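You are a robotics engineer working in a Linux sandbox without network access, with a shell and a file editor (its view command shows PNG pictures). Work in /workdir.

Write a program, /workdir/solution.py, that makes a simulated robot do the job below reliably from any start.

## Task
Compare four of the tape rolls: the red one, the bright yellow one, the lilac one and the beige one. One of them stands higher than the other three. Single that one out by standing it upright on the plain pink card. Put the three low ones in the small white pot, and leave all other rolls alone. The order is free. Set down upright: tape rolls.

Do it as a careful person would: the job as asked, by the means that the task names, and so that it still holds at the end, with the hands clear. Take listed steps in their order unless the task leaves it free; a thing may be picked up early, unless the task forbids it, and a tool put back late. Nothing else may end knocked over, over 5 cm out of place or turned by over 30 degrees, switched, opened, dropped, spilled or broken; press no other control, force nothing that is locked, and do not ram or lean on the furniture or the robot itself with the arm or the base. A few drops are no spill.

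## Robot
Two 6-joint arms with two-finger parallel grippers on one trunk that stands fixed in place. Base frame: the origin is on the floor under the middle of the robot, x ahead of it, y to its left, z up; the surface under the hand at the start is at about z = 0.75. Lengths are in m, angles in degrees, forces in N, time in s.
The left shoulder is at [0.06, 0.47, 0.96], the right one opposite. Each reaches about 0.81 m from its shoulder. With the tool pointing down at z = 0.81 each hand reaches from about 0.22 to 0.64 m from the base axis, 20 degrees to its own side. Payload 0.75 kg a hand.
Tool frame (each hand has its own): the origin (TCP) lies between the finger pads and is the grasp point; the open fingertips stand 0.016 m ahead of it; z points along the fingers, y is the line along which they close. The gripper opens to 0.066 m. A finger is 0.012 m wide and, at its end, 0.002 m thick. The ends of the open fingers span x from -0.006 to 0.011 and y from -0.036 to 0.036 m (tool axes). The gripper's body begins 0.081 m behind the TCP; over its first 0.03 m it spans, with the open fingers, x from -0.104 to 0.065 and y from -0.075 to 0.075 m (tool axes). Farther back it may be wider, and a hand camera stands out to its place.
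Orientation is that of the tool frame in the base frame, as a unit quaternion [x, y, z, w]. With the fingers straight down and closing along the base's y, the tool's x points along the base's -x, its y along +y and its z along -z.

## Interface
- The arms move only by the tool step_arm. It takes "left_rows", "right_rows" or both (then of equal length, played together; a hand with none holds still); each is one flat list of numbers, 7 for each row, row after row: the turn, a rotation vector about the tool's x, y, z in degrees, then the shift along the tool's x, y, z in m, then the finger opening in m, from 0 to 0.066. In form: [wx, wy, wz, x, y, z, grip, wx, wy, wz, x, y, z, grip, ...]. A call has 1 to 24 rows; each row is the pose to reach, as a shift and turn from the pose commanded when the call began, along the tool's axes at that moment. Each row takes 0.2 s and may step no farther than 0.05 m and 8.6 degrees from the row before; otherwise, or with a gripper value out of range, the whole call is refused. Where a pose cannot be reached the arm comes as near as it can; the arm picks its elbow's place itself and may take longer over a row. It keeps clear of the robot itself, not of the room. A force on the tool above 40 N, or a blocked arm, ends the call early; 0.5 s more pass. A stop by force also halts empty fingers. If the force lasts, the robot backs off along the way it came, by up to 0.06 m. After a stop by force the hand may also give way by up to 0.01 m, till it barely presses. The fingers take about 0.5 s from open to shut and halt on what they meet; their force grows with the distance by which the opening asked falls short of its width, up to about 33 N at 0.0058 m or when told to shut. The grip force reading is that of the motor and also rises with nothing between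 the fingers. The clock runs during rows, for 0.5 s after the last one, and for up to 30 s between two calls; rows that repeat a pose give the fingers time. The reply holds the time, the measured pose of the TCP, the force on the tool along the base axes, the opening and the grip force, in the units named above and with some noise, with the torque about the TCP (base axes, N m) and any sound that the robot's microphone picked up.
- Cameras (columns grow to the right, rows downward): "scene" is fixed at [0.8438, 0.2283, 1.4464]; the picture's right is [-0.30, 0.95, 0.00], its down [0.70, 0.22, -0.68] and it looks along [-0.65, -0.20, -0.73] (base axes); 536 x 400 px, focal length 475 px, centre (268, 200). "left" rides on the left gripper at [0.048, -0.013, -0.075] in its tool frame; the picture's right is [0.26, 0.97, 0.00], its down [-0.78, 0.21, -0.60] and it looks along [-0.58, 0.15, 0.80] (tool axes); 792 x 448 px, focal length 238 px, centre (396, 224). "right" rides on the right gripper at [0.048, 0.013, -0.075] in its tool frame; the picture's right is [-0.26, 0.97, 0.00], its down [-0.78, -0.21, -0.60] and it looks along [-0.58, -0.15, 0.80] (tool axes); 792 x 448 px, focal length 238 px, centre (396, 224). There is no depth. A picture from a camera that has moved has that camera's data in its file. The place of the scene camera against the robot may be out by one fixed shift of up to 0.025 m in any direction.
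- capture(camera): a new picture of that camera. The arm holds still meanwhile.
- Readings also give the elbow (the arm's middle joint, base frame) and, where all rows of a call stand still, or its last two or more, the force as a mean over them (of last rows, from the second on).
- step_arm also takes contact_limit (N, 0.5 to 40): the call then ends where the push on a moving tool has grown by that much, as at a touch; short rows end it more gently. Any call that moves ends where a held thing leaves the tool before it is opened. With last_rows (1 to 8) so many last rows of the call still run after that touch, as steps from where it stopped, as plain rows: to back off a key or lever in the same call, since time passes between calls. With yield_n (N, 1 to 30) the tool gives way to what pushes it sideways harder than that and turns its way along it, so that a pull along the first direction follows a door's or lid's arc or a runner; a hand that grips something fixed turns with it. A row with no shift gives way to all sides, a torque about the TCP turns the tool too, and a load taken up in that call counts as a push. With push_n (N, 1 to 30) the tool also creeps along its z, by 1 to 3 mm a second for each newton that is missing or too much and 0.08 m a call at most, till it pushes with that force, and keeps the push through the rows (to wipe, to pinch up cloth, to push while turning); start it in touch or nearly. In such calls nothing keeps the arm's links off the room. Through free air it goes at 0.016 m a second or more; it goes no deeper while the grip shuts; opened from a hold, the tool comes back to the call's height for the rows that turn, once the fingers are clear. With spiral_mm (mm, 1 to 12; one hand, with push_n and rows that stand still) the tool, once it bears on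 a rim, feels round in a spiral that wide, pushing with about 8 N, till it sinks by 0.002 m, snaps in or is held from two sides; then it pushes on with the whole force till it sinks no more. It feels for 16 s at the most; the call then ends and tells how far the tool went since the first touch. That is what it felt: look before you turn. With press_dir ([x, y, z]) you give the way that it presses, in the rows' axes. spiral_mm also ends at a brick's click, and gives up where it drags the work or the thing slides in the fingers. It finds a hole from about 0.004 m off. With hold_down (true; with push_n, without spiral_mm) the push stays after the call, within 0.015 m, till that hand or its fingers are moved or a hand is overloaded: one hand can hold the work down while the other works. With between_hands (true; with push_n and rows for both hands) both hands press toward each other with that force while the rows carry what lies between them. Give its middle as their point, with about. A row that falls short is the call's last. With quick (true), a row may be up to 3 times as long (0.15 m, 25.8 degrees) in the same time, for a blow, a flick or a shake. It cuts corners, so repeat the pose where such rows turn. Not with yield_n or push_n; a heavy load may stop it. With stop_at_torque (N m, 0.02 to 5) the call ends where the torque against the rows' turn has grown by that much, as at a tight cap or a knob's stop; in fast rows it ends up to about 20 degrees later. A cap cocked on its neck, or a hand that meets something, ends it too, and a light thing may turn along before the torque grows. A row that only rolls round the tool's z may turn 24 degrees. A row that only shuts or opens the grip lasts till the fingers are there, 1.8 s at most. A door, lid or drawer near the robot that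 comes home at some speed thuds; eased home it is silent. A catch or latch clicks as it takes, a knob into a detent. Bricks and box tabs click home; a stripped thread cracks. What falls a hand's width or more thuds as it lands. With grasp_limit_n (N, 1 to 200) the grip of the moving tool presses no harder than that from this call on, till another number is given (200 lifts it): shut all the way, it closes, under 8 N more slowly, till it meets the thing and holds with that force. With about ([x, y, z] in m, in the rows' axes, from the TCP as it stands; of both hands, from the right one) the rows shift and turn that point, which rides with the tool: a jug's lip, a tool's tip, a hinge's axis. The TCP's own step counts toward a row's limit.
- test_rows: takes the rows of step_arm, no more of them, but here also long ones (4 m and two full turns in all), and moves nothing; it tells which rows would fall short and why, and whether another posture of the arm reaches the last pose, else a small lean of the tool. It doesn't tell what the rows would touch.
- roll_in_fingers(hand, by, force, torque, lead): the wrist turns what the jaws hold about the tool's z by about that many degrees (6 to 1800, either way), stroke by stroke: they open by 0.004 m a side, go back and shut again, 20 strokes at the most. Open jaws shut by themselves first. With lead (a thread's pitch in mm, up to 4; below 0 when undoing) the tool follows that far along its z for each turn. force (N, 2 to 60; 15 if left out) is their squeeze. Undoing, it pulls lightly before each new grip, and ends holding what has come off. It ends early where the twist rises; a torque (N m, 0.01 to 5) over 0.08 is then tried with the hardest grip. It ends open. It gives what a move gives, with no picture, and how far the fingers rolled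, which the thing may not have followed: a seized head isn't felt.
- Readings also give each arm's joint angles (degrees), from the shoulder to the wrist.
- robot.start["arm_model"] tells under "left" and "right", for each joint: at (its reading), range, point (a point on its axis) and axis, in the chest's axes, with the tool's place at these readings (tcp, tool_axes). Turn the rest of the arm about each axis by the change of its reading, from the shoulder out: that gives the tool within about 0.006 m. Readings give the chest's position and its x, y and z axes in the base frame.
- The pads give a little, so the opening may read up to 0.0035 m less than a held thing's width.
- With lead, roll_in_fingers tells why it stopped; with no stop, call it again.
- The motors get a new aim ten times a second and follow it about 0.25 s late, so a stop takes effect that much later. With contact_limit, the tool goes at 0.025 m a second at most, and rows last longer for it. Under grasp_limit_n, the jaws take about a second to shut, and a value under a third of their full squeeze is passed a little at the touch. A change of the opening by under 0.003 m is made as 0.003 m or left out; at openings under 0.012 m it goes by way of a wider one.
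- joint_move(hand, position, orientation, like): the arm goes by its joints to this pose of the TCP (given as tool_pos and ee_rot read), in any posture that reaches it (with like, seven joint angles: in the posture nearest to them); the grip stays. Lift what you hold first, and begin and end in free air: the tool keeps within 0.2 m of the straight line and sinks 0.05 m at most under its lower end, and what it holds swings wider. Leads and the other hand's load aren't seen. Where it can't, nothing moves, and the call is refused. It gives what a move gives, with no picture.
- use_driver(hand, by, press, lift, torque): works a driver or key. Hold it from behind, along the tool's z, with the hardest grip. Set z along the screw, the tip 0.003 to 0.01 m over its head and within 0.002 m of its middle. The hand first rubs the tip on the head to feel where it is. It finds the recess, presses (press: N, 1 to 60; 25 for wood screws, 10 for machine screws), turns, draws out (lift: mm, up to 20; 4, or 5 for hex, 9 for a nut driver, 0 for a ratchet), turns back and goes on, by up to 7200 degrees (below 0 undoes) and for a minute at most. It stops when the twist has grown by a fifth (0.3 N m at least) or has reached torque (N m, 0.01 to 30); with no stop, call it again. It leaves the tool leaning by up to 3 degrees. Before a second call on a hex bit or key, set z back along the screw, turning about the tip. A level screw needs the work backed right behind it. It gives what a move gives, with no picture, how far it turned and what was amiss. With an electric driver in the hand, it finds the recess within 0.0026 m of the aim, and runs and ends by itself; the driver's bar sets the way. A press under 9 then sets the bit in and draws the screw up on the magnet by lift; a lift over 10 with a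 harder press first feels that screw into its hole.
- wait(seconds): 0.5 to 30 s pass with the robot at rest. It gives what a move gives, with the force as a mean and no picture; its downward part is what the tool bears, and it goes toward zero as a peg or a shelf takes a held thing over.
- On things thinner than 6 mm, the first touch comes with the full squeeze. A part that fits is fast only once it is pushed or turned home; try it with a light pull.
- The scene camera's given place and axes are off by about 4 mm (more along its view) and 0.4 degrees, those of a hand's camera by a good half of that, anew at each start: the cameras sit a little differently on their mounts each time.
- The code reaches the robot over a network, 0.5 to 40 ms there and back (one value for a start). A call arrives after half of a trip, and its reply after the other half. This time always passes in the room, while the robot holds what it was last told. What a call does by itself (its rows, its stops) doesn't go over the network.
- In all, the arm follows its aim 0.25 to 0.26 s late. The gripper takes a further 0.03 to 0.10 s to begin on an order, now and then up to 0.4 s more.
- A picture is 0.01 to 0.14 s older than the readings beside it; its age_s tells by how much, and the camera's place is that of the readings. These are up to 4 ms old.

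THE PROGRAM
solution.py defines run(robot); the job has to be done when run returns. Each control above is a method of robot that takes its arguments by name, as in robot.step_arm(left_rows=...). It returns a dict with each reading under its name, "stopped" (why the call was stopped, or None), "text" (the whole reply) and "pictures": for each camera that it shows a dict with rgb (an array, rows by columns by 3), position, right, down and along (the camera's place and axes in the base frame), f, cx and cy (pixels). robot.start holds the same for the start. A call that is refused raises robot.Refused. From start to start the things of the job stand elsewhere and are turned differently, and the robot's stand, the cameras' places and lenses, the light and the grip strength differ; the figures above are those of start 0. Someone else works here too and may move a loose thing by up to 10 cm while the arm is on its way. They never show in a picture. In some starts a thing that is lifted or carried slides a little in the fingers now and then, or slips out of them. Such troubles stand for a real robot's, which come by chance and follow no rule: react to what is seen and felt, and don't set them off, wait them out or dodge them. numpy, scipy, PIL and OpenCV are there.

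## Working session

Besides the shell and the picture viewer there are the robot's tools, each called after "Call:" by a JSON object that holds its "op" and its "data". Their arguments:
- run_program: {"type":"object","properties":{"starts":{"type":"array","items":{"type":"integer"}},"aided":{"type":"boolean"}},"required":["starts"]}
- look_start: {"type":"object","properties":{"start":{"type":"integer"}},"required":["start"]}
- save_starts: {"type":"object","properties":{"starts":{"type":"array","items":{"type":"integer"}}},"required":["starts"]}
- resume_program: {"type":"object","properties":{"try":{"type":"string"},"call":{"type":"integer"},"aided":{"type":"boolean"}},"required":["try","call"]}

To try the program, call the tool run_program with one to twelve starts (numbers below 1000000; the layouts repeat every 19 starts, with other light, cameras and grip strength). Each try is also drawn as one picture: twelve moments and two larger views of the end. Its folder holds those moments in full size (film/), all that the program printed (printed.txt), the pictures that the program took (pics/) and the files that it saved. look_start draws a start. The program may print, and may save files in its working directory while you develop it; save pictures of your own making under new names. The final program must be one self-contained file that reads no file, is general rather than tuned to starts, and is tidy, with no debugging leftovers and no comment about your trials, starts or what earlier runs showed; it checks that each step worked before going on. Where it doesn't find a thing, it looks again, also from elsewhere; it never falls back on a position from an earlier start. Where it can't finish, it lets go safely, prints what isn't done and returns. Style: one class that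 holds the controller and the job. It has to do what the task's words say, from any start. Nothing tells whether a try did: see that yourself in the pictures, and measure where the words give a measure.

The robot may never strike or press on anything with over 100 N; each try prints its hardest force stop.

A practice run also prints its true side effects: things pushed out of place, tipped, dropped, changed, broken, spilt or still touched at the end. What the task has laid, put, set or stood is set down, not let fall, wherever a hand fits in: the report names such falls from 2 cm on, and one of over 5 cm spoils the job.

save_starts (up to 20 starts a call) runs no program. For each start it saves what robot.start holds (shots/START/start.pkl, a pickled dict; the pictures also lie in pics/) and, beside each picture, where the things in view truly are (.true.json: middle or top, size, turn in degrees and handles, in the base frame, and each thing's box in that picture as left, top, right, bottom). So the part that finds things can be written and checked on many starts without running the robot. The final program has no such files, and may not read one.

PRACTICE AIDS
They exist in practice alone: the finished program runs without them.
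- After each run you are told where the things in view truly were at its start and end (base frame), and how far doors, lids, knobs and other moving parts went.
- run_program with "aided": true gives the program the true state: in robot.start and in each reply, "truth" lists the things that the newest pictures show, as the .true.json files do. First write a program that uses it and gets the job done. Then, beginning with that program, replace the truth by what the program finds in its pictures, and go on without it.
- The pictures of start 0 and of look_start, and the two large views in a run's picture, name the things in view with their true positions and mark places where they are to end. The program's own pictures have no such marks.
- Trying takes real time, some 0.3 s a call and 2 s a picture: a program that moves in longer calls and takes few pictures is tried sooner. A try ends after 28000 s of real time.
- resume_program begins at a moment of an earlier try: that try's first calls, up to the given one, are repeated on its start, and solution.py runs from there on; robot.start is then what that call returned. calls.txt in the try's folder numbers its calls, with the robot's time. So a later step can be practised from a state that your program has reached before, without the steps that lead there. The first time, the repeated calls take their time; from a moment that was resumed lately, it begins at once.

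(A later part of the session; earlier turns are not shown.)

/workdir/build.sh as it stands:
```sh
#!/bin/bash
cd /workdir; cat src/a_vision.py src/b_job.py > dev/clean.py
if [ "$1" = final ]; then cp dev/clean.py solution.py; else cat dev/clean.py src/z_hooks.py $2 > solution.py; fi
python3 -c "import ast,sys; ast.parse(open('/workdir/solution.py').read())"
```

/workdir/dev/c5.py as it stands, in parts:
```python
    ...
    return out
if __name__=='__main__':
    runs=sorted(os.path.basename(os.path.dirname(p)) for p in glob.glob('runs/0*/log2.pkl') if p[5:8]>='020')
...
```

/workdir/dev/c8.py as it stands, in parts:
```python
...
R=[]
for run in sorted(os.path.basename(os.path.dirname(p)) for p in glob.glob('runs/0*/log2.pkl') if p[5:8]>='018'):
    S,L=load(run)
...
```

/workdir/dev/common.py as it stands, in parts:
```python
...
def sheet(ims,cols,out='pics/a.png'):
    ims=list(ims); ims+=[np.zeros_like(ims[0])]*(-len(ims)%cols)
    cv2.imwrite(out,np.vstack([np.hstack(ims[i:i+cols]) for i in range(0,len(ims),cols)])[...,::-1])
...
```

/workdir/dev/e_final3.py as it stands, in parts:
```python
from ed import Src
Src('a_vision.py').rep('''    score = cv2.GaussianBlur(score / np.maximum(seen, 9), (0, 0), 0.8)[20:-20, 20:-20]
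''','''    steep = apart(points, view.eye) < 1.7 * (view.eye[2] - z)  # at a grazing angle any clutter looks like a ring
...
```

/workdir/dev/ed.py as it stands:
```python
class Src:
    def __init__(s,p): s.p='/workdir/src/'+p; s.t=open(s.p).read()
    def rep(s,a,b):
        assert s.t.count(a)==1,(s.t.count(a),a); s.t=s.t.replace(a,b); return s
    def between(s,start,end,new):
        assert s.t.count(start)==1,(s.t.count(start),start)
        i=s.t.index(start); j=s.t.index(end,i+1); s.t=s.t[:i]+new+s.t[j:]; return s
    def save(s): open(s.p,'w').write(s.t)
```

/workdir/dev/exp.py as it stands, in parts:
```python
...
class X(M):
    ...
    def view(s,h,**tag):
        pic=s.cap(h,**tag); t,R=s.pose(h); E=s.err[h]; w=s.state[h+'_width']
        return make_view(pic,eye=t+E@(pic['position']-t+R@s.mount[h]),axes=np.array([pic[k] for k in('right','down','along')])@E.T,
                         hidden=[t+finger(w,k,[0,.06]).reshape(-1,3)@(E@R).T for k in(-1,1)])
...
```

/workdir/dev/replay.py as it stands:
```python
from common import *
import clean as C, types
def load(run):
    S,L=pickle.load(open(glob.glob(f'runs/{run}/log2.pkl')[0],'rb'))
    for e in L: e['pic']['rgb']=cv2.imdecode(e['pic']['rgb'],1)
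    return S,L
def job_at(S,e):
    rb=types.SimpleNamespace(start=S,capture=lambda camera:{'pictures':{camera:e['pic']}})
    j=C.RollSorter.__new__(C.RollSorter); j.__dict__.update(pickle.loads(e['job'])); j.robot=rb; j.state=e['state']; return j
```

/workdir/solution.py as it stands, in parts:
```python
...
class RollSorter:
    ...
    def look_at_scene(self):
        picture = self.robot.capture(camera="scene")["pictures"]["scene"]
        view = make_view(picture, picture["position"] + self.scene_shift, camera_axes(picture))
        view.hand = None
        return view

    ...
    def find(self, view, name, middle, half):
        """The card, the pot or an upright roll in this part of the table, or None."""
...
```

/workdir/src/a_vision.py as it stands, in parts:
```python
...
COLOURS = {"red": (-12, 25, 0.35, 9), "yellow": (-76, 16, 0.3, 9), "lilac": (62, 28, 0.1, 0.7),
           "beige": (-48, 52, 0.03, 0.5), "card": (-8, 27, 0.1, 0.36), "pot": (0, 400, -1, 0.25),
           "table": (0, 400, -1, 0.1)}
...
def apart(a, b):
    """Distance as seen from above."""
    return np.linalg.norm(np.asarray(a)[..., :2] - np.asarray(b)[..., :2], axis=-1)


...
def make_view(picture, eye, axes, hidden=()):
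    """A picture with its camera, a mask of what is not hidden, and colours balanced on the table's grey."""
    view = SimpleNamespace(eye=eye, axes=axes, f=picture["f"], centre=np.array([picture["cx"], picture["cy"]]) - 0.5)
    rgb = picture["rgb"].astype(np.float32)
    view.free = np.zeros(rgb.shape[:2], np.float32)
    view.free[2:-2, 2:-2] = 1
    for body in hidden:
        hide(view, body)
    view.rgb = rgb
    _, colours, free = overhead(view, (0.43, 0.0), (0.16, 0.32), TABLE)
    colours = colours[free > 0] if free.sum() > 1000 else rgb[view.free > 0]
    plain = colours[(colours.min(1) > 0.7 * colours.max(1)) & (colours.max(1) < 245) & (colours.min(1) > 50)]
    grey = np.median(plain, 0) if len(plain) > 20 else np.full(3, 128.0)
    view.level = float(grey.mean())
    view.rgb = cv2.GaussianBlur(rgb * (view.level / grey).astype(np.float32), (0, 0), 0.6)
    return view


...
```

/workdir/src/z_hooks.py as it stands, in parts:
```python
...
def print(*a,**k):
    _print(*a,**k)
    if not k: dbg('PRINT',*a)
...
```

View /workdir/pics/a.png

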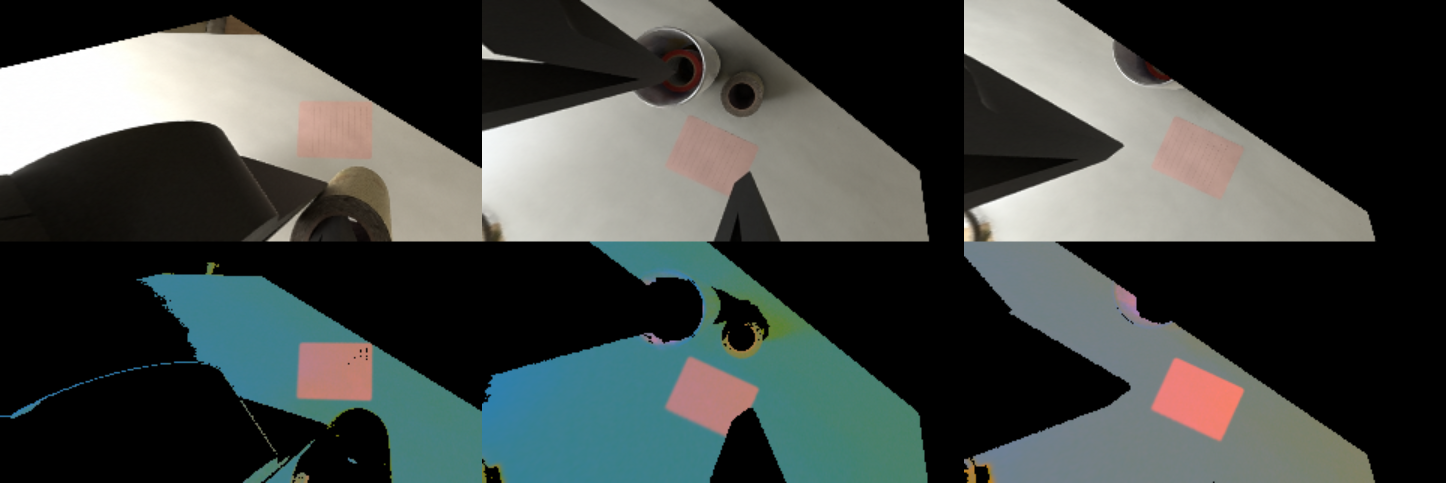

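```bash
cd /workdir && python3 - <<'EOF'
import sys; sys.path.insert(0,'dev')
from ed import Src
Src('a_vision.py').rep('''    grey = np.median(plain, 0) if len(plain) > 20 else np.full(3, 128.0)
    view.level = float(grey.mean())
    view.rgb = cv2.GaussianBlur(rgb * (view.level / grey).astype(np.float32), (0, 0), 0.6)
''','''    plain = plain if len(plain) > 20 else np.full((1, 3), 128, np.float32)
    view.level = float(np.median(plain.mean(1)))
    view.rgb = cv2.GaussianBlur(rgb / np.median(plain / plain.mean(1, keepdims=True), 0), (0, 0), 0.6)
''').save()
EOF
cat src/a_vision.py src/b_job.py > dev/clean.py; python3 dev/c8.py; OMP_NUM_THREADS=1 OPENBLAS_NUM_THREADS=1 python3 dev/c2.py | head -11
```

```text
158_left.png [-3.33  0.17  1.  ] 166.916015625
160_left.png [-3.57  0.17  1.  ] 167.37533569335938
165_left.png [-3.47  0.17  1.  ] 166.02865600585938
174_left.png [-4.85  0.17  1.  ] 161.0260467529297
176_left.png [-4.98  0.17  1.  ] 163.169921875
178_left.png [-11.55   0.15   0.51] 165.8767852783203
201 hue [-18. -16. -15.  -9.   2.   4.   6.] sat [0.16 0.17 0.17 0.19 0.22 0.23 0.23] (-8, 27, 0.1, 0.36)
('018_start25', 5, 'left') [-3.47  0.18  0.73]
('020_start100', 5, 'left') [-5.09  0.18  0.84]
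('022_start1018', 5, 'left') [-1.86  0.17  0.87]
('019_start19', 91, 'left') [-10.77   0.2    0.9 ]
('019_start19', 111, 'left') [-10.91   0.2    0.91]
('019_start19', 101, 'left') [-10.4    0.19   0.91]
('019_start19', 81, 'left') [-10.81   0.2    0.92]
('019_start19', 131, 'left') [-10.91   0.2    0.92]
36 runs 1295
red 205 hue [-12. -12. -11.  -8.  -6.  -6.  -5.] sat [0.85 0.88 0.97 1.13 1.18 1.21 1.22] col [1. 1. 1.] (-12, 25, 0.35, 9)
yellow 246 hue [-81. -81. -80. -79. -76. -75. -74.] sat [0.82 0.91 1.01 1.39 1.62 1.69 1.72] col [1. 1. 1.] (-76, 16, 0.3, 9)
lilac 211 hue [60. 61. 63. 65. 68. 68. 69.] sat [0.27 0.31 0.35 0.39 0.41 0.41 0.42] col [1. 1. 1.] (62, 28, 0.1, 0.7)
beige 319 hue [-52. -49. -46. -41. -34. -29. -24.] sat [0.08 0.08 0.09 0.12 0.15 0.17 0.18] col [0.98 1.   1.  ] (-48, 52, 0.03, 0.5)
pot 314 hue [ 71.  77.  87. 100. 110. 112. 114.] sat [0.02 0.02 0.02 0.05 0.09 0.1  0.1 ] col [1. 1. 1.] (0, 400, -1, 0.25)
('022_start1023', 43, 'right', 'beige') [-34.39   0.1    0.98   0.96]
('018_start10', 2, 'right', 'yellow') [-75.6    1.06   1.     0.86]
('018_start10', 2, 'right', 'lilac') [65.26  0.39  1.    0.94]
('018_start10', 3, 'right', 'yellow') [-75.97   1.07   1.     0.87]
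('018_start10', 3, 'right', 'lilac') [67.61  0.4   1.    0.93]
```

```bash
cd /workdir && python3 - <<'EOF'
import sys; sys.path.insert(0,'dev')
from ed import Src
Src('a_vision.py').rep('"beige": (-48, 52, 0.03, 0.5)','"beige": (-44, 42, 0.04, 0.5)').rep('"pot": (0, 400, -1, 0.25)','"pot": (0, 400, -1, 0.2)').save()
EOF
./build.sh final && md5sum solution.py && cp solution.py dev/final_v2.py && cat > dev/c10.py <<'EOF'
from replay import *
import os, multiprocessing as mp
def one(run):
    S,L=load(run); e=L[0]; j=job_at(S,e); v=j.look_at_scene(); ref={}
    for e2 in L[1:12]:
        j2=job_at(S,e2)
        for n,t in j2.things.items():
            if n in j2.heights or n not in C.ROLLS: ref.setdefault(n,t.top)
    out=[]
    for n in C.ROLLS+('pot','card'):
        t=j.find(v,n,*C.AREA); out.append((run,n,None if t is None else round(float(C.apart(t.top,ref[n])),3) if n in ref else -1))
    return out
if __name__=='__main__':
    runs=sorted(os.path.basename(os.path.dirname(p)) for p in glob.glob('runs/0*/log2.pkl') if p[5:8]>='018')
    with mp.Pool() as P: R=sum(P.map(one,runs,1),[])
    print(len(R),[r for r in R if r[2] is None or r[2]>0.035])
EOF
OMP_NUM_THREADS=1 OPENBLAS_NUM_THREADS=1 python3 dev/c10.py; python3 -c "
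import random; random.seed(5)
print([19*random.randrange(200,52000)+k for k in (2,3,4,7,8,10,11,12,16,17,18,6)])"
```

```text
a7d721565f6e29878076cdebdaabaeb8  solution.py
216 [('022_start1013', 'yellow', None)]
[779420, 321863, 927451, 450231, 863539, 925101, 815700, 663796, 39916, 583602, 970025, 313905]
```

Call:
{"op": "run_program", "data": {"starts": [779420,321863,927451,450231,863539,925101,815700,663796,39916,583602,970025,313905]}}

```text
start 779420: the program ran to its end; ended at 131 s after 132 calls; force stops 0; side effects: none; picture: runs/024_start779420/film.png
truly, at the start (base frame, m): wide map tape roll middle [0.285, 0.01, 0.772], turned -164.0 degrees; pink journalling card middle [0.401, 0.208, 0.75], turned -63.0 degrees; spare red tape roll middle [0.305, 0.115, 0.757], turned -115.0 degrees; white cup top [0.401, 0.023, 0.754], turned 152.0 degrees; spare lilac tape roll middle [0.379, -0.156, 0.757], turned 108.0 degrees; spare mustard tape roll middle [0.255, -0.094, 0.757], turned -137.0 degrees; small white pot middle [0.401, 0.023, 0.785], turned 152.0 degrees; bead page marker middle [0.593, 0.013, 0.755], turned to 0.4 degrees (shut -100.0, open 100.0); bead page marker middle [0.592, 0.029, 0.755], turned to 0.4 degrees (shut -100.0, open 100.0); small kraft tape roll middle [0.61, -0.173, 0.756], turned -168.0 degrees; double-sided tape roll middle [0.538, -0.288, 0.754], turned 177.0 degrees; curl of backing paper middle [0.566, 0.112, 0.753], its own corners [[0.595, 0.122, 0.75], [0.547, 0.085, 0.75], [0.547, 0.085, 0.756], [0.595, 0.122, 0.756]], 77% lying open; playground photo middle [0.611, -0.258, 0.751], its own corners [[0.549, -0.23, 0.751], [0.563, -0.306, 0.751], [0.673, -0.285, 0.751], [0.659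, -0.21, 0.751]], 100% lying open; botanical book page middle [0.608, -0.278, 0.75], its own corners [[0.52, -0.24, 0.75], [0.555, -0.358, 0.75], [0.697, -0.316, 0.75], [0.662, -0.198, 0.75]], 100% lying open; black tape roll middle [0.669, -0.167, 0.756], turned 145.0 degrees
truly, at the end (base frame, m): wide map tape roll middle [0.402, 0.207, 0.773], turned -135.0 degrees; pink journalling card middle [0.401, 0.208, 0.75], turned -63.0 degrees; spare red tape roll middle [0.404, 0.023, 0.761], turned -111.0 degrees; spare lilac tape roll middle [0.405, 0.023, 0.791], turned 126.0 degrees; spare mustard tape roll middle [0.401, 0.02, 0.776], turned -121.0 degrees; pen cap middle [0.499, 0.39, 0.756], turned -88.0 degrees; black journal pen middle [0.497, 0.444, 0.755], turned -88.0 degrees; double-sided tape roll middle [0.538, -0.288, 0.754], turned 177.0 degrees; meadow sticker photo middle [0.566, 0.473, 0.751], turned -90.0 degrees; small white pot middle [0.401, 0.023, 0.785], turned 152.0 degrees; botanical book page middle [0.608, -0.278, 0.75], its own corners [[0.52, -0.24, 0.75], [0.555, -0.358, 0.75], [0.697, -0.316, 0.75], [0.662, -0.198, 0.75]], 100% lying open; beach sticker photo middle [0.566, 0.557, 0.751], turned -90.0 degrees; playground photo middle [0.611, -0.258, 0.751], its own corners [[0.549, -0.23, 0.751], [0.563, -0.306, 0.751], [0.673, -0.285, 0.751], [0.659, -0.21, 0.751]], 100% lying open; poem page middle [0.635, -0.356, 0.751], its own corners [[0.583, -0.245, 0.751], [0.516, -0.385, 0.75], [0.687, -0.465, 0.763], [0.755, -0.328, 0.75]], 100% lying open
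truly, parts that move: bead page marker turns from -100 (shut) to 100 (open) degrees: 0.4 at the start, 0.4 to 0.4 on the way, 0.4 at the end; bead page marker turns from -100 (shut) to 100 (open) degrees: 0.4 at the start, 0.4 to 0.4 on the way, 0.4 at the end; bead page marker turns from -100 (shut) to 100 (open) degrees: 0.4 at the start, 0.4 to 0.4 on the way, 0.4 at the end; squared page turns from 0 (shut) to 180 (open) degrees: 180 at the start, 180 to 180 on the way, 180 at the end; journal front cover turns from 0 (shut) to 180 (open) degrees: 180 at the start, 180 to 180 on the way, 180 at the end; checked page turns from 0 (shut) to 180 (open) degrees: -0 at the start, -0 to -0 on the way, -0 at the end; tea-stained page turns from 0 (shut) to 180 (open) degrees: -0 at the start, -0 to -0 on the way, -0 at the end; blue page turns from 0 (shut) to 180 (open) degrees: -0 at the start, -0 to -0 on the way, -0 at the end
Heights in mm: lilac 15, red 15, yellow 16, beige 45

start 321863: the program ran to its end; ended at 181 s after 148 calls; force stops 0; side effects: none; picture: runs/024_start321863/film.png
truly, at the start (base frame, m): wide map tape roll middle [0.329, 0.092, 0.772], turned 3.0 degrees; pink journalling card middle [0.54, 0.135, 0.75], turned 116.0 degrees; spare red tape roll middle [0.333, -0.001, 0.757], turned 133.0 degrees; spare lilac tape roll middle [0.425, -0.135, 0.757], turned -92.0 degrees; spare mustard tape roll middle [0.343, -0.153, 0.757], turned 132.0 degrees; small white pot middle [0.521, -0.014, 0.785], turned 160.0 degrees; curl of backing paper middle [0.666, 0.062, 0.753], its own corners [[0.695, 0.072, 0.75], [0.647, 0.035, 0.75], [0.647, 0.035, 0.756], [0.695, 0.072, 0.756]], 77% lying open; pen cap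 middle [0.599, 0.34, 0.756], turned -88.0 degrees
truly, at the end (base frame, m): wide map tape roll middle [0.541, 0.133, 0.773], turned -6.0 degrees; pink journalling card middle [0.541, 0.134, 0.75], turned 116.0 degrees; spare red tape roll middle [0.526, -0.015, 0.791], turned 130.0 degrees; white cup top [0.519, -0.014, 0.754], turned 163.0 degrees; spare lilac tape roll middle [0.525, -0.011, 0.776], turned -70.0 degrees; pen cap middle [0.599, 0.34, 0.756], turned -88.0 degrees; black journal pen middle [0.597, 0.394, 0.755], turned -88.0 degrees; double-sided tape roll middle [0.638, -0.338, 0.754], turned 177.0 degrees
truly, parts that move: bead page marker turns from -100 (shut) to 100 (open) degrees: 0.4 at the start, 0.4 to 0.4 on the way, 0.4 at the end; bead page marker turns from -100 (shut) to 100 (open) degrees: 0.4 at the start, 0.4 to 0.4 on the way, 0.4 at the end; squared page turns from 0 (shut) to 180 (open) degrees: 180 at the start, 180 to 180 on the way, 180 at the end; journal front cover turns from 0 (shut) to 180 (open) degrees: 180 at the start, 180 to 180 on the way, 180 at the end; checked page turns from 0 (shut) to 180 (open) degrees: -0 at the start, -0 to -0 on the way, -0 at the end; tea-stained page turns from 0 (shut) to 180 (open) degrees: -0 at the start, -0 to -0 on the way, -0 at the end; blue page turns from 0 (shut) to 180 (open) degrees: -0 at the start, -0 to -0 on the way, -0 at the end
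Heights in mm: lilac 15, red 15, yellow 15, beige 45
Trouble with the yellow roll: the right hand fell short of its aim.
Trouble with the yellow roll: the right hand fell short of its aim.

start 927451: the program ran to its end; ended at 172 s after 153 calls; force stops 0; side effects: none; picture: runs/024_start927451/film.png
truly, at the start (base frame, m): wide map tape roll middle [0.313, 0.059, 0.772], turned -60.0 degrees; pink journalling card middle [0.366, 0.165, 0.75], turned -86.0 degrees; spare red tape roll middle [0.463, 0.162, 0.757], turned -137.0 degrees; spare lilac tape roll middle [0.349, -0.145, 0.757], turned -58.0 degrees; spare mustard tape roll middle [0.447, 0.009, 0.757], turned -77.0 degrees; small white pot middle [0.475, -0.103, 0.785], turned -174.0 degrees; curl of backing paper middle [0.616, 0.112, 0.753], its own corners [[0.645, 0.122, 0.75], [0.597, 0.085, 0.75], [0.597, 0.085, 0.756], [0.645, 0.122, 0.756]], 77% lying open; double-sided tape roll middle [0.588, -0.288, 0.754], turned 177.0 degrees; bead page marker middle [0.642, 0.029, 0.755], turned to 0.4 degrees (shut -100.0, open 100.0); bead page marker middle [0.643, 0.012, 0.755], turned to 0.4 degrees (shut -100.0, open 100.0); pen cap middle [0.549, 0.39, 0.756], turned -88.0 degrees; small kraft tape roll middle [0.66, -0.173, 0.756], turned -168.0 degrees; playground photo middle [0.661, -0.258, 0.751], its own corners [[0.599, -0.231, 0.751], [0.613, -0.306, 0.751], [0.723, -0.285, 0.751], [0.709, -0.21, 0.751]], 100% lying open
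truly, at the end (base frame, m): wide map tape roll middle [0.368, 0.164, 0.773], turned -50.0 degrees; pink journalling card middle [0.366, 0.165, 0.75], turned -86.0 degrees; spare red tape roll middle [0.48, -0.106, 0.791], turned -169.0 degrees; white cup top [0.475, -0.103, 0.754], turned -174.0 degrees; spare lilac tape roll middle [0.477, -0.104, 0.761], turned -60.0 degrees; spare mustard tape roll middle [0.477, -0.103, 0.776], turned -67.0 degrees; pen cap middle [0.549, 0.39, 0.756], turned -88.0 degrees; black journal pen middle [0.547, 0.444, 0.755], turned -88.0 degrees; small white pot middle [0.475, -0.103, 0.785], turned -174.0 degrees; double-sided tape roll middle [0.588, -0.288, 0.754], turned 177.0 degrees; meadow sticker photo middle [0.616, 0.473, 0.751], turned -90.0 degrees
truly, parts that move: bead page marker turns from -100 (shut) to 100 (open) degrees: 0.4 at the start, 0.4 to 0.4 on the way, 0.4 at the end; bead page marker turns from -100 (shut) to 100 (open) degrees: 0.4 at the start, 0.4 to 0.4 on the way, 0.4 at the end; tea-stained page turns from 0 (shut) to 180 (open) degrees: -0 at the start, -0 to -0 on the way, -0 at the end; squared page turns from 0 (shut) to 180 (open) degrees: 180 at the start, 180 to 180 on the way, 180 at the end; checked page turns from 0 (shut) to 180 (open) degrees: -0 at the start, -0 to -0 on the way, -0 at the end; blue page turns from 0 (shut) to 180 (open) degrees: -0 at the start, -0 to -0 on the way, -0 at the end; journal front cover turns from 0 (shut) to 180 (open) degrees: 180 at the start, 180 to 180 on the way, 180 at the end; bead page marker turns from -100 (shut) to 100 (open) degrees: 0.4 at the start, 0.4 to 0.4 on the way, 0.4 at the end
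Heights in mm: red 14, lilac 14, yellow 15, beige 44
Trouble with the yellow roll: the fingertips did not pass the top of the yellow roll.

start 450231: the program ran to its end; ended at 143 s after 129 calls; force stops 0; side effects: none; picture: runs/024_start450231/film.png
truly, at the start (base frame, m): wide map tape roll middle [0.335, 0.047, 0.772], turned 88.0 degrees; pink journalling card middle [0.475, -0.017, 0.75], turned -23.0 degrees; spare red tape roll middle [0.332, 0.201, 0.757], turned 6.0 degrees; white cup top [0.354, -0.039, 0.754], turned -167.0 degrees; spare lilac tape roll middle [0.462, -0.265, 0.757], turned -27.0 degrees; spare mustard tape roll middle [0.386, -0.22, 0.757], turned -160.0 degrees; small white pot middle [0.354, -0.039, 0.785], turned -167.0 degrees; curl of backing paper middle [0.616, 0.062, 0.753], its own corners [[0.645, 0.072, 0.75], [0.597, 0.035, 0.75], [0.597, 0.035, 0.756], [0.645, 0.072, 0.756]], 77% lying open; double-sided tape roll middle [0.588, -0.338, 0.754], turned 177.0 degrees; small kraft tape roll middle [0.66, -0.223, 0.756], turned -168.0 degrees; bead page marker middle [0.642, -0.021, 0.755], turned to 0.4 degrees (shut -100.0, open 100.0); pen cap middle [0.549, 0.34, 0.756], turned -88.0 degrees; bead page marker middle [0.643, -0.037, 0.755], turned to 0.4 degrees (shut -100.0, open 100.0); playground photo middle [0.661, -0.308, 0.751], its own corners [[0.599, -0.28, 0.751], [0.613, -0.356, 0.751], [0.723, -0.335, 0.751], [0.709, -0.26, 0.751]], 100% lying open; botanical book page middle [0.658, -0.328, 0.75], its own corners [[0.57, -0.29, 0.75], [0.605, -0.408, 0.75], [0.747, -0.366, 0.75], [0.712, -0.248, 0.75]], 100% lying open; black journal pen middle [0.547, 0.394, 0.755],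 turned -88.0 degrees
truly, at the end (base frame, m): wide map tape roll middle [0.474, -0.023, 0.773], turned 74.0 degrees; pink journalling card middle [0.476, -0.017, 0.75], turned -23.0 degrees; spare red tape roll middle [0.362, -0.04, 0.791], turned 1.0 degrees; white cup top [0.355, -0.04, 0.754], turned -170.0 degrees; spare lilac tape roll middle [0.36, -0.042, 0.776], turned -5.0 degrees; spare mustard tape roll middle [0.356, -0.038, 0.761], turned -146.0 degrees; pen cap middle [0.549, 0.34, 0.756], turned -88.0 degrees; black journal pen middle [0.547, 0.394, 0.755], turned -88.0 degrees; small white pot middle [0.355, -0.04, 0.785], turned -170.0 degrees; double-sided tape roll middle [0.588, -0.338, 0.754], turned 177.0 degrees; meadow sticker photo middle [0.616, 0.423, 0.751], turned -90.0 degrees; beach sticker photo middle [0.616, 0.507, 0.751], turned -90.0 degrees
truly, parts that move: bead page marker turns from -100 (shut) to 100 (open) degrees: 0.4 at the start, 0.4 to 0.4 on the way, 0.4 at the end; bead page marker turns from -100 (shut) to 100 (open) degrees: 0.4 at the start, 0.4 to 0.4 on the way, 0.4 at the end; squared page turns from 0 (shut) to 180 (open) degrees: 180 at the start, 180 to 180 on the way, 180 at the end; journal front cover turns from 0 (shut) to 180 (open) degrees: 180 at the start, 180 to 180 on the way, 180 at the end; checked page turns from 0 (shut) to 180 (open) degrees: -0 at the start, -0 to -0 on the way, -0 at the end; tea-stained page turns from 0 (shut) to 180 (open) degrees: -0 at the start, -0 to -0 on the way, -0 at the end; blue page turns from 0 (shut) to 180 (open) degrees: -0 at the start, -0 to -0 on the way, -0 at the end; bead page marker turns from -100 (shut) to 100 (open) degrees: 0.4 at the start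, 0.4 to 0.4 on the way, 0.4 at the end
Heights in mm: red 14, lilac 15, yellow 15, beige 45

start 863539: the program ran to its end; ended at 177 s after 156 calls; force stops 0; side effects: none; picture: runs/024_start863539/film.png
truly, at the start (base frame, m): wide map tape roll middle [0.461, -0.05, 0.772], turned -79.0 degrees; pink journalling card middle [0.439, 0.129, 0.75], turned -8.0 degrees; spare red tape roll middle [0.324, 0.216, 0.757], turned 37.0 degrees; white cup top [0.469, -0.174, 0.754], turned -134.0 degrees; spare lilac tape roll middle [0.318, -0.203, 0.757], turned 152.0 degrees; spare mustard tape roll middle [0.334, -0.136, 0.757], turned 2.0 degrees; small white pot middle [0.469, -0.174, 0.785], turned -134.0 degrees; double-sided tape roll middle [0.588, -0.338, 0.754], turned 177.0 degrees; curl of backing paper middle [0.616, 0.062, 0.753], its own corners [[0.645, 0.072, 0.75], [0.597, 0.035, 0.75], [0.597, 0.035, 0.756], [0.645, 0.072, 0.756]], 77% lying open; small kraft tape roll middle [0.66, -0.223, 0.756], turned -168.0 degrees; pen cap middle [0.549, 0.34, 0.756], turned -88.0 degrees; playground photo middle [0.661, -0.308, 0.751], its own corners [[0.599, -0.281, 0.751], [0.613, -0.356, 0.751], [0.723, -0.335, 0.751], [0.709, -0.26, 0.751]], 100% lying open; bead page marker middle [0.642, -0.021, 0.755], turned to 0.4 degrees (shut -100.0, open 100.0); botanical book page middle [0.658, -0.328, 0.75], its own corners [[0.57, -0.29, 0.75], [0.605, -0.408, 0.75], [0.747, -0.366, 0.75], [0.712, -0.248, 0.75]], 100% lying open
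truly, at the end (base frame, m): wide map tape roll middle [0.44, 0.128, 0.773], turned -61.0 degrees; pink journalling card middle [0.439, 0.129, 0.75], turned -8.0 degrees; spare red tape roll middle [0.472, -0.176, 0.791], turned -2.0 degrees; spare lilac tape roll middle [0.466, -0.172, 0.761], turned 106.0 degrees; spare mustard tape roll middle [0.472, -0.176, 0.776], turned -26.0 degrees; small white pot middle [0.469, -0.174, 0.785], turned -134.0 degrees; pen cap middle [0.549, 0.34, 0.756], turned -88.0 degrees; black journal pen middle [0.547, 0.394, 0.755], turned -88.0 degrees; double-sided tape roll middle [0.588, -0.338, 0.754], turned 177.0 degrees; meadow sticker photo middle [0.616, 0.423, 0.751], turned -90.0 degrees
truly, parts that move: bead page marker turns from -100 (shut) to 100 (open) degrees: 0.4 at the start, 0.4 to 0.4 on the way, 0.4 at the end; bead page marker turns from -100 (shut) to 100 (open) degrees: 0.4 at the start, 0.4 to 0.4 on the way, 0.4 at the end; bead page marker turns from -100 (shut) to 100 (open) degrees: 0.4 at the start, 0.4 to 0.4 on the way, 0.4 at the end; squared page turns from 0 (shut) to 180 (open) degrees: 180 at the start, 180 to 180 on the way, 180 at the end; journal front cover turns from 0 (shut) to 180 (open) degrees: 180 at the start, 180 to 180 on the way, 180 at the end; checked page turns from 0 (shut) to 180 (open) degrees: -0 at the start, -0 to -0 on the way, -0 at the end; tea-stained page turns from 0 (shut) to 180 (open) degrees: -0 at the start, -0 to -0 on the way, -0 at the end; blue page turns from 0 (shut) to 180 (open) degrees: -0 at the start, -0 to -0 on the way, -0 at the end
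Heights in mm: red 15, lilac 15, yellow 16, beige 44

start 925101: the program ran to its end; ended at 130 s after 145 calls; force stops 0; side effects: none; picture: runs/024_start925101/film.png
truly, at the start (base frame, m): wide map tape roll middle [0.226, 0.055, 0.772], turned 94.0 degrees; pink journalling card middle [0.415, 0.179, 0.75], turned 167.0 degrees; spare red tape roll middle [0.26, 0.17, 0.757], turned 41.0 degrees; white cup top [0.397, 0.004, 0.754], turned 65.0 degrees; spare lilac tape roll middle [0.317, -0.167, 0.757], turned -112.0 degrees; spare mustard tape roll middle [0.31, -0.031, 0.757], turned -80.0 degrees; small white pot middle [0.397, 0.004, 0.785], turned 65.0 degrees; double-sided tape roll middle [0.538, -0.288, 0.754], turned 177.0 degrees; small kraft tape roll middle [0.61, -0.173, 0.756], turned -168.0 degrees; playground photo middle [0.611, -0.258, 0.751], its own corners [[0.549, -0.231, 0.751], [0.563, -0.306, 0.751], [0.673, -0.285, 0.751], [0.659, -0.21, 0.751]], 100% lying open; botanical book page middle [0.608, -0.278, 0.75], its own corners [[0.52, -0.24, 0.75], [0.555, -0.358, 0.75], [0.697, -0.316, 0.75], [0.662, -0.198, 0.75]], 100% lying open; black tape roll middle [0.669, -0.167, 0.756], turned 145.0 degrees; curl of backing paper middle [0.566, 0.112, 0.753], its own corners [[0.595, 0.122, 0.75], [0.547, 0.085, 0.75], [0.547, 0.085, 0.756], [0.595, 0.122, 0.756]], 77% lying open
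truly, at the end (base frame, m): wide map tape roll middle [0.417, 0.176, 0.773], turned 133.0 degrees; pink journalling card middle [0.415, 0.178, 0.75], turned 167.0 degrees; spare red tape roll middle [0.4, 0.005, 0.761], turned 30.0 degrees; spare lilac tape roll middle [0.401, 0.004, 0.791], turned -102.0 degrees; spare mustard tape roll middle [0.402, 0.002, 0.776], turned -73.0 degrees; pen cap middle [0.499, 0.39, 0.756], turned -88.0 degrees; black journal pen middle [0.497, 0.444, 0.755], turned -88.0 degrees; double-sided tape roll middle [0.538, -0.288, 0.754], turned 177.0 degrees; meadow sticker photo middle [0.566, 0.473, 0.751], turned -90.0 degrees; botanical book page middle [0.608, -0.278, 0.75], its own corners [[0.52, -0.24, 0.75], [0.555, -0.358, 0.75], [0.697, -0.316, 0.75], [0.662, -0.198, 0.75]], 100% lying open; playground photo middle [0.611, -0.258, 0.751], its own corners [[0.549, -0.231, 0.751], [0.563, -0.306, 0.751], [0.673, -0.285, 0.751], [0.659, -0.21, 0.751]], 100% lying open; small white pot middle [0.397, 0.004, 0.785], turned 65.0 degrees; poem page middle [0.635, -0.356, 0.751], its own corners [[0.583, -0.245, 0.751], [0.516, -0.385, 0.75], [0.687, -0.465, 0.763], [0.755, -0.328, 0.75]], 100% lying open
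truly, parts that move: bead page marker turns from -100 (shut) to 100 (open) degrees: 0.4 at the start, 0.4 to 0.4 on the way, 0.4 at the end; bead page marker turns from -100 (shut) to 100 (open) degrees: 0.4 at the start, 0.4 to 0.4 on the way, 0.4 at the end; bead page marker turns from -100 (shut) to 100 (open) degrees: 0.4 at the start, 0.4 to 0.4 on the way, 0.4 at the end; squared page turns from 0 (shut) to 180 (open) degrees: 180 at the start, 180 to 180 on the way, 180 at the end; journal front cover turns from 0 (shut) to 180 (open) degrees: 180 at the start, 180 to 180 on the way, 180 at the end; checked page turns from 0 (shut) to 180 (open) degrees: -0 at the start, -0 to -0 on the way, -0 at the end; tea-stained page turns from 0 (shut) to 180 (open) degrees: -0 at the start, -0 to -0 on the way, -0 at the end; blue page turns from 0 (shut) to 180 (open) degrees: -0 at the start, -0 to -0 on the way, -0 at the end
Heights in mm: lilac 15, red 15, yellow 15, beige 44

start 815700: the program ran to its end; ended at 166 s after 141 calls; force stops 0; side effects: none; picture: runs/024_start815700/film.png
truly, at the start (base frame, m): wide map tape roll middle [0.271, 0.151, 0.772], turned 60.0 degrees; pink journalling card middle [0.498, 0.108, 0.75], turned -97.0 degrees; spare red tape roll middle [0.422, 0.202, 0.757], turned 141.0 degrees; white cup top [0.471, -0.088, 0.754], turned -7.0 degrees; spare lilac tape roll middle [0.45, -0.259, 0.757], turned 5.0 degrees; spare mustard tape roll middle [0.35, -0.034, 0.757], turned -16.0 degrees; small white pot middle [0.471, -0.088, 0.785], turned -7.0 degrees; double-sided tape roll middle [0.588, -0.288, 0.754], turned 177.0 degrees; small kraft tape roll middle [0.66, -0.173, 0.756],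 turned -168.0 degrees; curl of backing paper middle [0.616, 0.112, 0.753], its own corners [[0.645, 0.122, 0.75], [0.597, 0.085, 0.75], [0.597, 0.085, 0.756], [0.645, 0.122, 0.756]], 77% lying open; bead page marker middle [0.643, 0.012, 0.755], turned to 0.4 degrees (shut -100.0, open 100.0); playground photo middle [0.661, -0.258, 0.751], its own corners [[0.599, -0.231, 0.751], [0.613, -0.306, 0.751], [0.723, -0.285, 0.751], [0.709, -0.21, 0.751]], 100% lying open; bead page marker middle [0.642, 0.029, 0.755], turned to 0.4 degrees (shut -100.0, open 100.0); botanical book page middle [0.658, -0.278, 0.75], its own corners [[0.57, -0.24, 0.75], [0.605, -0.358, 0.75], [0.747, -0.316, 0.75], [0.712, -0.198, 0.75]], 100% lying open; pen cap middle [0.549, 0.39, 0.756], turned -88.0 degrees
truly, at the end (base frame, m): wide map tape roll middle [0.498, 0.108, 0.773], turned 65.0 degrees; pink journalling card middle [0.498, 0.108, 0.75], turned -97.0 degrees; spare red tape roll middle [0.475, -0.091, 0.791], turned 96.0 degrees; white cup top [0.471, -0.088, 0.754], turned -7.0 degrees; spare lilac tape roll middle [0.473, -0.09, 0.761], turned 32.0 degrees; spare mustard tape roll middle [0.472, -0.09, 0.776], turned -30.0 degrees; pen cap middle [0.549, 0.39, 0.756], turned -88.0 degrees; black journal pen middle [0.547, 0.444, 0.755], turned -88.0 degrees; small white pot middle [0.471, -0.088, 0.785], turned -7.0 degrees; double-sided tape roll middle [0.588, -0.288, 0.754], turned 177.0 degrees; meadow sticker photo middle [0.616, 0.473, 0.751], turned -90.0 degrees
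truly, parts that move: bead page marker turns from -100 (shut) to 100 (open) degrees: 0.4 at the start, 0.4 to 0.4 on the way, 0.4 at the end; bead page marker turns from -100 (shut) to 100 (open) degrees: 0.4 at the start, 0.4 to 0.4 on the way, 0.4 at the end; squared page turns from 0 (shut) to 180 (open) degrees: 180 at the start, 180 to 180 on the way, 180 at the end; journal front cover turns from 0 (shut) to 180 (open) degrees: 180 at the start, 180 to 180 on the way, 180 at the end; checked page turns from 0 (shut) to 180 (open) degrees: -0 at the start, -0 to -0 on the way, -0 at the end; tea-stained page turns from 0 (shut) to 180 (open) degrees: -0 at the start, -0 to -0 on the way, -0 at the end; blue page turns from 0 (shut) to 180 (open) degrees: -0 at the start, -0 to -0 on the way, -0 at the end
Heights in mm: red 14, yellow 15, lilac 15, beige 44

start 663796: the program ran to its end; ended at 150 s after 137 calls; force stops 0; side effects: none; picture: runs/024_start663796/film.png
truly, at the start (base frame, m): wide map tape roll middle [0.291, 0.105, 0.772], turned 105.0 degrees; pink journalling card middle [0.488, 0.225, 0.75], turned -17.0 degrees; spare red tape roll middle [0.371, 0.234, 0.757], turned -154.0 degrees; white cup top [0.455, 0.017, 0.754], turned -113.0 degrees; spare lilac tape roll middle [0.373, -0.257, 0.757], turned -92.0 degrees; spare mustard tape roll middle [0.333, -0.071, 0.757], turned 83.0 degrees; small white pot middle [0.455, 0.017, 0.785], turned -113.0 degrees; curl of backing paper middle [0.616, 0.162, 0.753], its own corners [[0.645, 0.172, 0.75], [0.597, 0.135, 0.75], [0.597, 0.135, 0.756], [0.645, 0.172, 0.756]], 77% lying open; bead page marker middle [0.642, 0.079, 0.755], turned to 0.4 degrees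 (shut -100.0, open 100.0); black journal pen middle [0.547, 0.494, 0.755], turned -88.0 degrees
truly, at the end (base frame, m): wide map tape roll middle [0.488, 0.223, 0.773], turned 134.0 degrees; pink journalling card middle [0.488, 0.225, 0.75], turned -17.0 degrees; white cup top [0.455, 0.017, 0.754], turned -112.0 degrees; spare lilac tape roll middle [0.462, 0.02, 0.791], turned -67.0 degrees; spare mustard tape roll middle [0.459, 0.02, 0.776], turned 90.0 degrees; pen cap middle [0.549, 0.44, 0.756], turned -88.0 degrees; black journal pen middle [0.547, 0.494, 0.755], turned -88.0 degrees; double-sided tape roll middle [0.588, -0.238, 0.754], turned 177.0 degrees; small white pot middle [0.455, 0.017, 0.785], turned -112.0 degrees
truly, parts that move: bead page marker turns from -100 (shut) to 100 (open) degrees: 0.4 at the start, 0.4 to 0.4 on the way, 0.4 at the end; bead page marker turns from -100 (shut) to 100 (open) degrees: 0.4 at the start, 0.4 to 0.4 on the way, 0.4 at the end; bead page marker turns from -100 (shut) to 100 (open) degrees: 0.4 at the start, 0.4 to 0.4 on the way, 0.4 at the end; squared page turns from 0 (shut) to 180 (open) degrees: 180 at the start, 180 to 180 on the way, 180 at the end; journal front cover turns from 0 (shut) to 180 (open) degrees: 180 at the start, 180 to 180 on the way, 180 at the end; checked page turns from 0 (shut) to 180 (open) degrees: -0 at the start, -0 to -0 on the way, -0 at the end; tea-stained page turns from 0 (shut) to 180 (open) degrees: -0 at the start, -0 to -0 on the way, -0 at the end; blue page turns from 0 (shut) to 180 (open) degrees: -0 at the start, -0 to -0 on the way, -0 at the end
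Heights in mm: red 14, lilac 15, yellow 15, beige 44

start 39916: the program ran to its end; ended at 180 s after 156 calls; force stops 0; side effects: none; picture: runs/024_start39916/film.png
truly, at the start (base frame, m): wide map tape roll middle [0.513, -0.043, 0.772], turned -78.0 degrees; pink journalling card middle [0.498, 0.083, 0.75], turned 63.0 degrees; spare red tape roll middle [0.483, 0.233, 0.757], turned -117.0 degrees; white cup top [0.505, -0.151, 0.754], turned 19.0 degrees; spare lilac tape roll middle [0.401, -0.259, 0.757], turned 166.0 degrees; spare mustard tape roll middle [0.374, -0.086, 0.757], turned 44.0 degrees; small white pot middle [0.505, -0.151, 0.785], turned 19.0 degrees; double-sided tape roll middle [0.638, -0.288, 0.754], turned 177.0 degrees
truly, at the end (base frame, m): wide map tape roll middle [0.497, 0.086, 0.773], turned -56.0 degrees; pink journalling card middle [0.499, 0.083, 0.75], turned 63.0 degrees; spare red tape roll middle [0.507, -0.154, 0.791], turned -163.0 degrees; white cup top [0.505, -0.151, 0.754], turned 19.0 degrees; spare lilac tape roll middle [0.507, -0.154, 0.761], turned 178.0 degrees; spare mustard tape roll middle [0.508, -0.154, 0.776], turned 20.0 degrees; small white pot middle [0.505, -0.151, 0.785], turned 19.0 degrees; pen cap middle [0.599, 0.39, 0.756], turned -88.0 degrees; black journal pen middle [0.597, 0.444, 0.755], turned -88.0 degrees; double-sided tape roll middle [0.638, -0.288, 0.754], turned 177.0 degrees
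truly, parts that move: bead page marker turns from -100 (shut) to 100 (open) degrees: 0.4 at the start, 0.4 to 0.4 on the way, 0.4 at the end; bead page marker turns from -100 (shut) to 100 (open) degrees: 0.4 at the start, 0.4 to 0.4 on the way, 0.4 at the end; bead page marker turns from -100 (shut) to 100 (open) degrees: 0.4 at the start, 0.4 to 0.4 on the way, 0.4 at the end; squared page turns from 0 (shut) to 180 (open) degrees: 180 at the start, 180 to 180 on the way, 180 at the end; journal front cover turns from 0 (shut) to 180 (open) degrees: 180 at the start, 180 to 180 on the way, 180 at the end; checked page turns from 0 (shut) to 180 (open) degrees: -0 at the start, -0 to -0 on the way, -0 at the end; tea-stained page turns from 0 (shut) to 180 (open) degrees: -0 at the start, -0 to -0 on the way, -0 at the end; blue page turns from 0 (shut) to 180 (open) degrees: -0 at the start, -0 to -0 on the way, -0 at the end
Heights in mm: lilac 14, red 15, yellow 16, beige 44

start 583602: the program ran to its end; ended at 168 s after 139 calls; force stops 0; side effects: none; picture: runs/024_start583602/film.png
truly, at the start (base frame, m): wide map tape roll middle [0.337, 0.102, 0.772], turned -112.0 degrees; pink journalling card middle [0.455, 0.01, 0.75], turned -85.0 degrees; spare red tape roll middle [0.473, 0.195, 0.757], turned 112.0 degrees; white cup top [0.475, -0.107, 0.754], turned -6.0 degrees; spare lilac tape roll middle [0.311, -0.303, 0.757], turned -15.0 degrees; spare mustard tape roll middle [0.361, -0.102, 0.757], turned 163.0 degrees; small white pot middle [0.475, -0.107, 0.785], turned -6.0 degrees; double-sided tape roll middle [0.588, -0.288, 0.754], turned 177.0 degrees; small kraft tape roll middle [0.66, -0.173, 0.756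], turned -168.0 degrees; playground photo middle [0.661, -0.258, 0.751], its own corners [[0.599, -0.231, 0.751], [0.613, -0.306, 0.751], [0.723, -0.285, 0.751], [0.709, -0.21, 0.751]], 100% lying open; botanical book page middle [0.658, -0.278, 0.75], its own corners [[0.57, -0.24, 0.75], [0.605, -0.358, 0.75], [0.747, -0.316, 0.75], [0.712, -0.198, 0.75]], 100% lying open; bead page marker middle [0.643, 0.012, 0.755], turned to 0.4 degrees (shut -100.0, open 100.0); navy tape roll middle [0.715, -0.244, 0.757], turned -74.0 degrees; bead page marker middle [0.642, 0.029, 0.755], turned to 0.4 degrees (shut -100.0, open 100.0); black tape roll middle [0.719, -0.167, 0.756], turned 145.0 degrees; poem page middle [0.685, -0.356, 0.751], its own corners [[0.633, -0.245, 0.751], [0.566, -0.385, 0.75], [0.737, -0.465, 0.763], [0.805, -0.328, 0.75]], 100% lying open
truly, at the end (base frame, m): wide map tape roll middle [0.454, 0.012, 0.773], turned -123.0 degrees; pink journalling card middle [0.455, 0.009, 0.75], turned -85.0 degrees; spare red tape roll middle [0.478, -0.11, 0.791], turned 65.0 degrees; white cup top [0.475, -0.107, 0.754], turned -6.0 degrees; spare lilac tape roll middle [0.478, -0.107, 0.761], turned -10.0 degrees; spare mustard tape roll middle [0.477, -0.11, 0.776], turned 154.0 degrees; pen cap middle [0.549, 0.39, 0.756], turned -88.0 degrees; small white pot middle [0.475, -0.107, 0.785], turned -6.0 degrees; double-sided tape roll middle [0.588, -0.288, 0.754], turned 177.0 degrees
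truly, parts that move: bead page marker turns from -100 (shut) to 100 (open) degrees: 0.4 at the start, 0.4 to 0.4 on the way, 0.4 at the end; bead page marker turns from -100 (shut) to 100 (open) degrees: 0.4 at the start, 0.4 to 0.4 on the way, 0.4 at the end; squared page turns from 0 (shut) to 180 (open) degrees: 180 at the start, 180 to 180 on the way, 180 at the end; checked page turns from 0 (shut) to 180 (open) degrees: -0 at the start, -0 to -0 on the way, -0 at the end; journal front cover turns from 0 (shut) to 180 (open) degrees: 180 at the start, 180 to 180 on the way, 180 at the end; tea-stained page turns from 0 (shut) to 180 (open) degrees: -0 at the start, -0 to -0 on the way, -0 at the end; blue page turns from 0 (shut) to 180 (open) degrees: -0 at the start, -0 to -0 on the way, -0 at the end
Heights in mm: lilac 14, red 15, yellow 15, beige 45

start 970025: the program ran to its end; ended at 131 s after 118 calls; force stops 0; side effects: none; picture: runs/024_start970025/film.png
truly, at the start (base frame, m): wide map tape roll middle [0.376, -0.014, 0.772], turned 114.0 degrees; pink journalling card middle [0.514, 0.156, 0.75], turned -97.0 degrees; spare red tape roll middle [0.493, -0.005, 0.757], turned -20.0 degrees; white cup top [0.479, -0.167, 0.754], turned -69.0 degrees; spare lilac tape roll middle [0.397, -0.265, 0.757], turned -144.0 degrees; spare mustard tape roll middle [0.366, -0.126, 0.757], turned -104.0 degrees; small white pot middle [0.479, -0.167, 0.785], turned -69.0 degrees; curl of backing paper middle [0.666, 0.062, 0.753], its own corners [[0.695, 0.072, 0.75], [0.647, 0.035, 0.75], [0.647, 0.035, 0.756], [0.695, 0.072, 0.756]], 77% lying open; pen cap middle [0.599, 0.34, 0.756], turned -88.0 degrees
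truly, at the end (base frame, m): wide map tape roll middle [0.516, 0.154, 0.773], turned 135.0 degrees; pink journalling card middle [0.515, 0.155, 0.75], turned -97.0 degrees; spare red tape roll middle [0.485, -0.166, 0.791], turned -29.0 degrees; white cup top [0.479, -0.167, 0.754], turned -69.0 degrees; spare mustard tape roll middle [0.484, -0.168, 0.776], turned -113.0 degrees; small white pot middle [0.479, -0.167, 0.785], turned -69.0 degrees; pen cap middle [0.599, 0.34, 0.756], turned -88.0 degrees; black journal pen middle [0.597, 0.394, 0.755], turned -88.0 degrees; double-sided tape roll middle [0.638, -0.338, 0.754], turned 177.0 degrees
truly, parts that move: bead page marker turns from -100 (shut) to 100 (open) degrees: 0.4 at the start, 0.4 to 0.4 on the way, 0.4 at the end; bead page marker turns from -100 (shut) to 100 (open) degrees: 0.4 at the start, 0.4 to 0.4 on the way, 0.4 at the end; squared page turns from 0 (shut) to 180 (open) degrees: 180 at the start, 180 to 180 on the way, 180 at the end; journal front cover turns from 0 (shut) to 180 (open) degrees: 180 at the start, 180 to 180 on the way, 180 at the end; bead page marker turns from -100 (shut) to 100 (open) degrees: 0.4 at the start, 0.4 to 0.4 on the way, 0.4 at the end; blue page turns from 0 (shut) to 180 (open) degrees: -0 at the start, -0 to -0 on the way, -0 at the end; checked page turns from 0 (shut) to 180 (open) degrees: -0 at the start, -0 to -0 on the way, -0 at the end; tea-stained page turns from 0 (shut) to 180 (open) degrees: -0 at the start, -0 to -0 on the way, -0 at the end
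Heights in mm: lilac 14, red 15, yellow 15, beige 45

start 313905: the program ran to its end; ended at 165 s after 139 calls; force stops 0; side effects: none; picture: runs/024_start313905/film.png
truly, at the start (base frame, m): wide map tape roll middle [0.335, 0.028, 0.772], turned 113.0 degrees; pink journalling card middle [0.431, 0.12, 0.75], turned -177.0 degrees; spare red tape roll middle [0.388, 0.251, 0.757], turned -77.0 degrees; white cup top [0.543, -0.088, 0.754], turned 15.0 degrees; spare lilac tape roll middle [0.465, -0.289, 0.757], turned -30.0 degrees; spare mustard tape roll middle [0.337, -0.093, 0.757], turned 157.0 degrees; small white pot middle [0.543, -0.088, 0.785], turned 15.0 degrees; curl of backing paper middle [0.666, 0.112, 0.753], its own corners [[0.695, 0.122, 0.75], [0.647, 0.085, 0.75], [0.647, 0.085, 0.756], [0.695, 0.122, 0.756]], 77% lying open; bead page marker middle [0.692, 0.029, 0.755], turned to 0.4 degrees (shut -100.0, open 100.0)
truly, at the end (base frame, m): wide map tape roll middle [0.431, 0.12, 0.773], turned 128.0 degrees; pink journalling card middle [0.431, 0.12, 0.75], turned -177.0 degrees; spare red tape roll middle [0.549, -0.093, 0.791], turned -121.0 degrees; white cup top [0.543, -0.088, 0.754], turned 15.0 degrees; spare lilac tape roll middle [0.544, -0.084, 0.761], turned -11.0 degrees; spare mustard tape roll middle [0.547, -0.091, 0.776], turned 146.0 degrees; pen cap middle [0.599, 0.39, 0.756], turned -88.0 degrees; small white pot middle [0.543, -0.088, 0.785], turned 15.0 degrees; double-sided tape roll middle [0.638, -0.288, 0.754], turned 177.0 degrees
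truly, parts that move: bead page marker turns from -100 (shut) to 100 (open) degrees: 0.4 at the start, 0.4 to 0.4 on the way, 0.4 at the end; bead page marker turns from -100 (shut) to 100 (open) degrees: 0.4 at the start, 0.4 to 0.4 on the way, 0.4 at the end; bead page marker turns from -100 (shut) to 100 (open) degrees: 0.4 at the start, 0.4 to 0.4 on the way, 0.4 at the end; squared page turns from 0 (shut) to 180 (open) degrees: 180 at the start, 180 to 180 on the way, 180 at the end; journal front cover turns from 0 (shut) to 180 (open) degrees: 180 at the start, 180 to 180 on the way, 180 at the end; checked page turns from 0 (shut) to 180 (open) degrees: -0 at the start, -0 to -0 on the way, -0 at the end; tea-stained page turns from 0 (shut) to 180 (open) degrees: -0 at the start, -0 to -0 on the way, -0 at the end; blue page turns from 0 (shut) to 180 (open) degrees: -0 at the start, -0 to -0 on the way, -0 at the end
Heights in mm: lilac 14, red 15, yellow 15, beige 44
```

```bash
cd /workdir && md5sum solution.py dev/final_v2.py && ls runs/024_start321863/ runs/024_start321863/film | tr '\n' ' '; echo; sed -n 18,52p runs/024_start321863/calls.txt | cut -c1-170 | tr '\n' ';'; echo; python3 - <<'EOF'
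import sys; sys.path.insert(0,'dev')
from common import *
T=[]
for d in sorted(glob.glob('runs/024_start*')):
    im=cv2.imread(d+'/film.png')[400:600,986:1254,::-1].copy(); im=cv2.resize(im,None,fx=1.3,fy=1.3,interpolation=cv2.INTER_CUBIC)
    cv2.putText(im,d[14:],(4,16),0,0.55,(255,255,0),1); T.append(im)
sheet(T,4)
EOF
```

```text
a7d721565f6e29878076cdebdaabaeb8  solution.py
a7d721565f6e29878076cdebdaabaeb8  dev/final_v2.py
runs/024_start321863/: calls.txt film film.png pics printed.txt solution.py  runs/024_start321863/film: 00_0s.png 01_16s.png 02_29s.png 03_46s.png 04_59s.png 05_75s.png 06_86s.png 07_104s.png 08_118s.png 09_141s.png 10_158s.png 11_181s.png 
18 28.5 s step_arm;19 28.5 s capture;20 31.8 s step_arm;21 31.8 s capture;22 34.7 s step_arm;23 34.7 s capture;24 37.6 s step_arm;25 37.6 s capture;26 40.6 s step_arm;27 40.6 s capture;28 43.5 s step_arm;29 43.5 s capture;30 46.2 s step_arm;31 47.5 s step_arm;32 48.9 s step_arm;33 51.6 s step_arm;34 51.6 s capture;35 55.2 s step_arm;36 55.2 s capture;37 56.5 s step_arm;38 56.5 s capture;39 59.2 s step_arm;40 59.2 s capture;41 61.9 s step_arm;42 61.9 s capture;43 64.6 s step_arm;44 64.6 s capture;45 67.3 s step_arm;46 67.3 s capture;47 70.0 s step_arm;48 70.0 s capture;49 72.7 s step_arm;50 72.7 s capture;51 75.4 s step_arm;52 75.4 s capture;
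```

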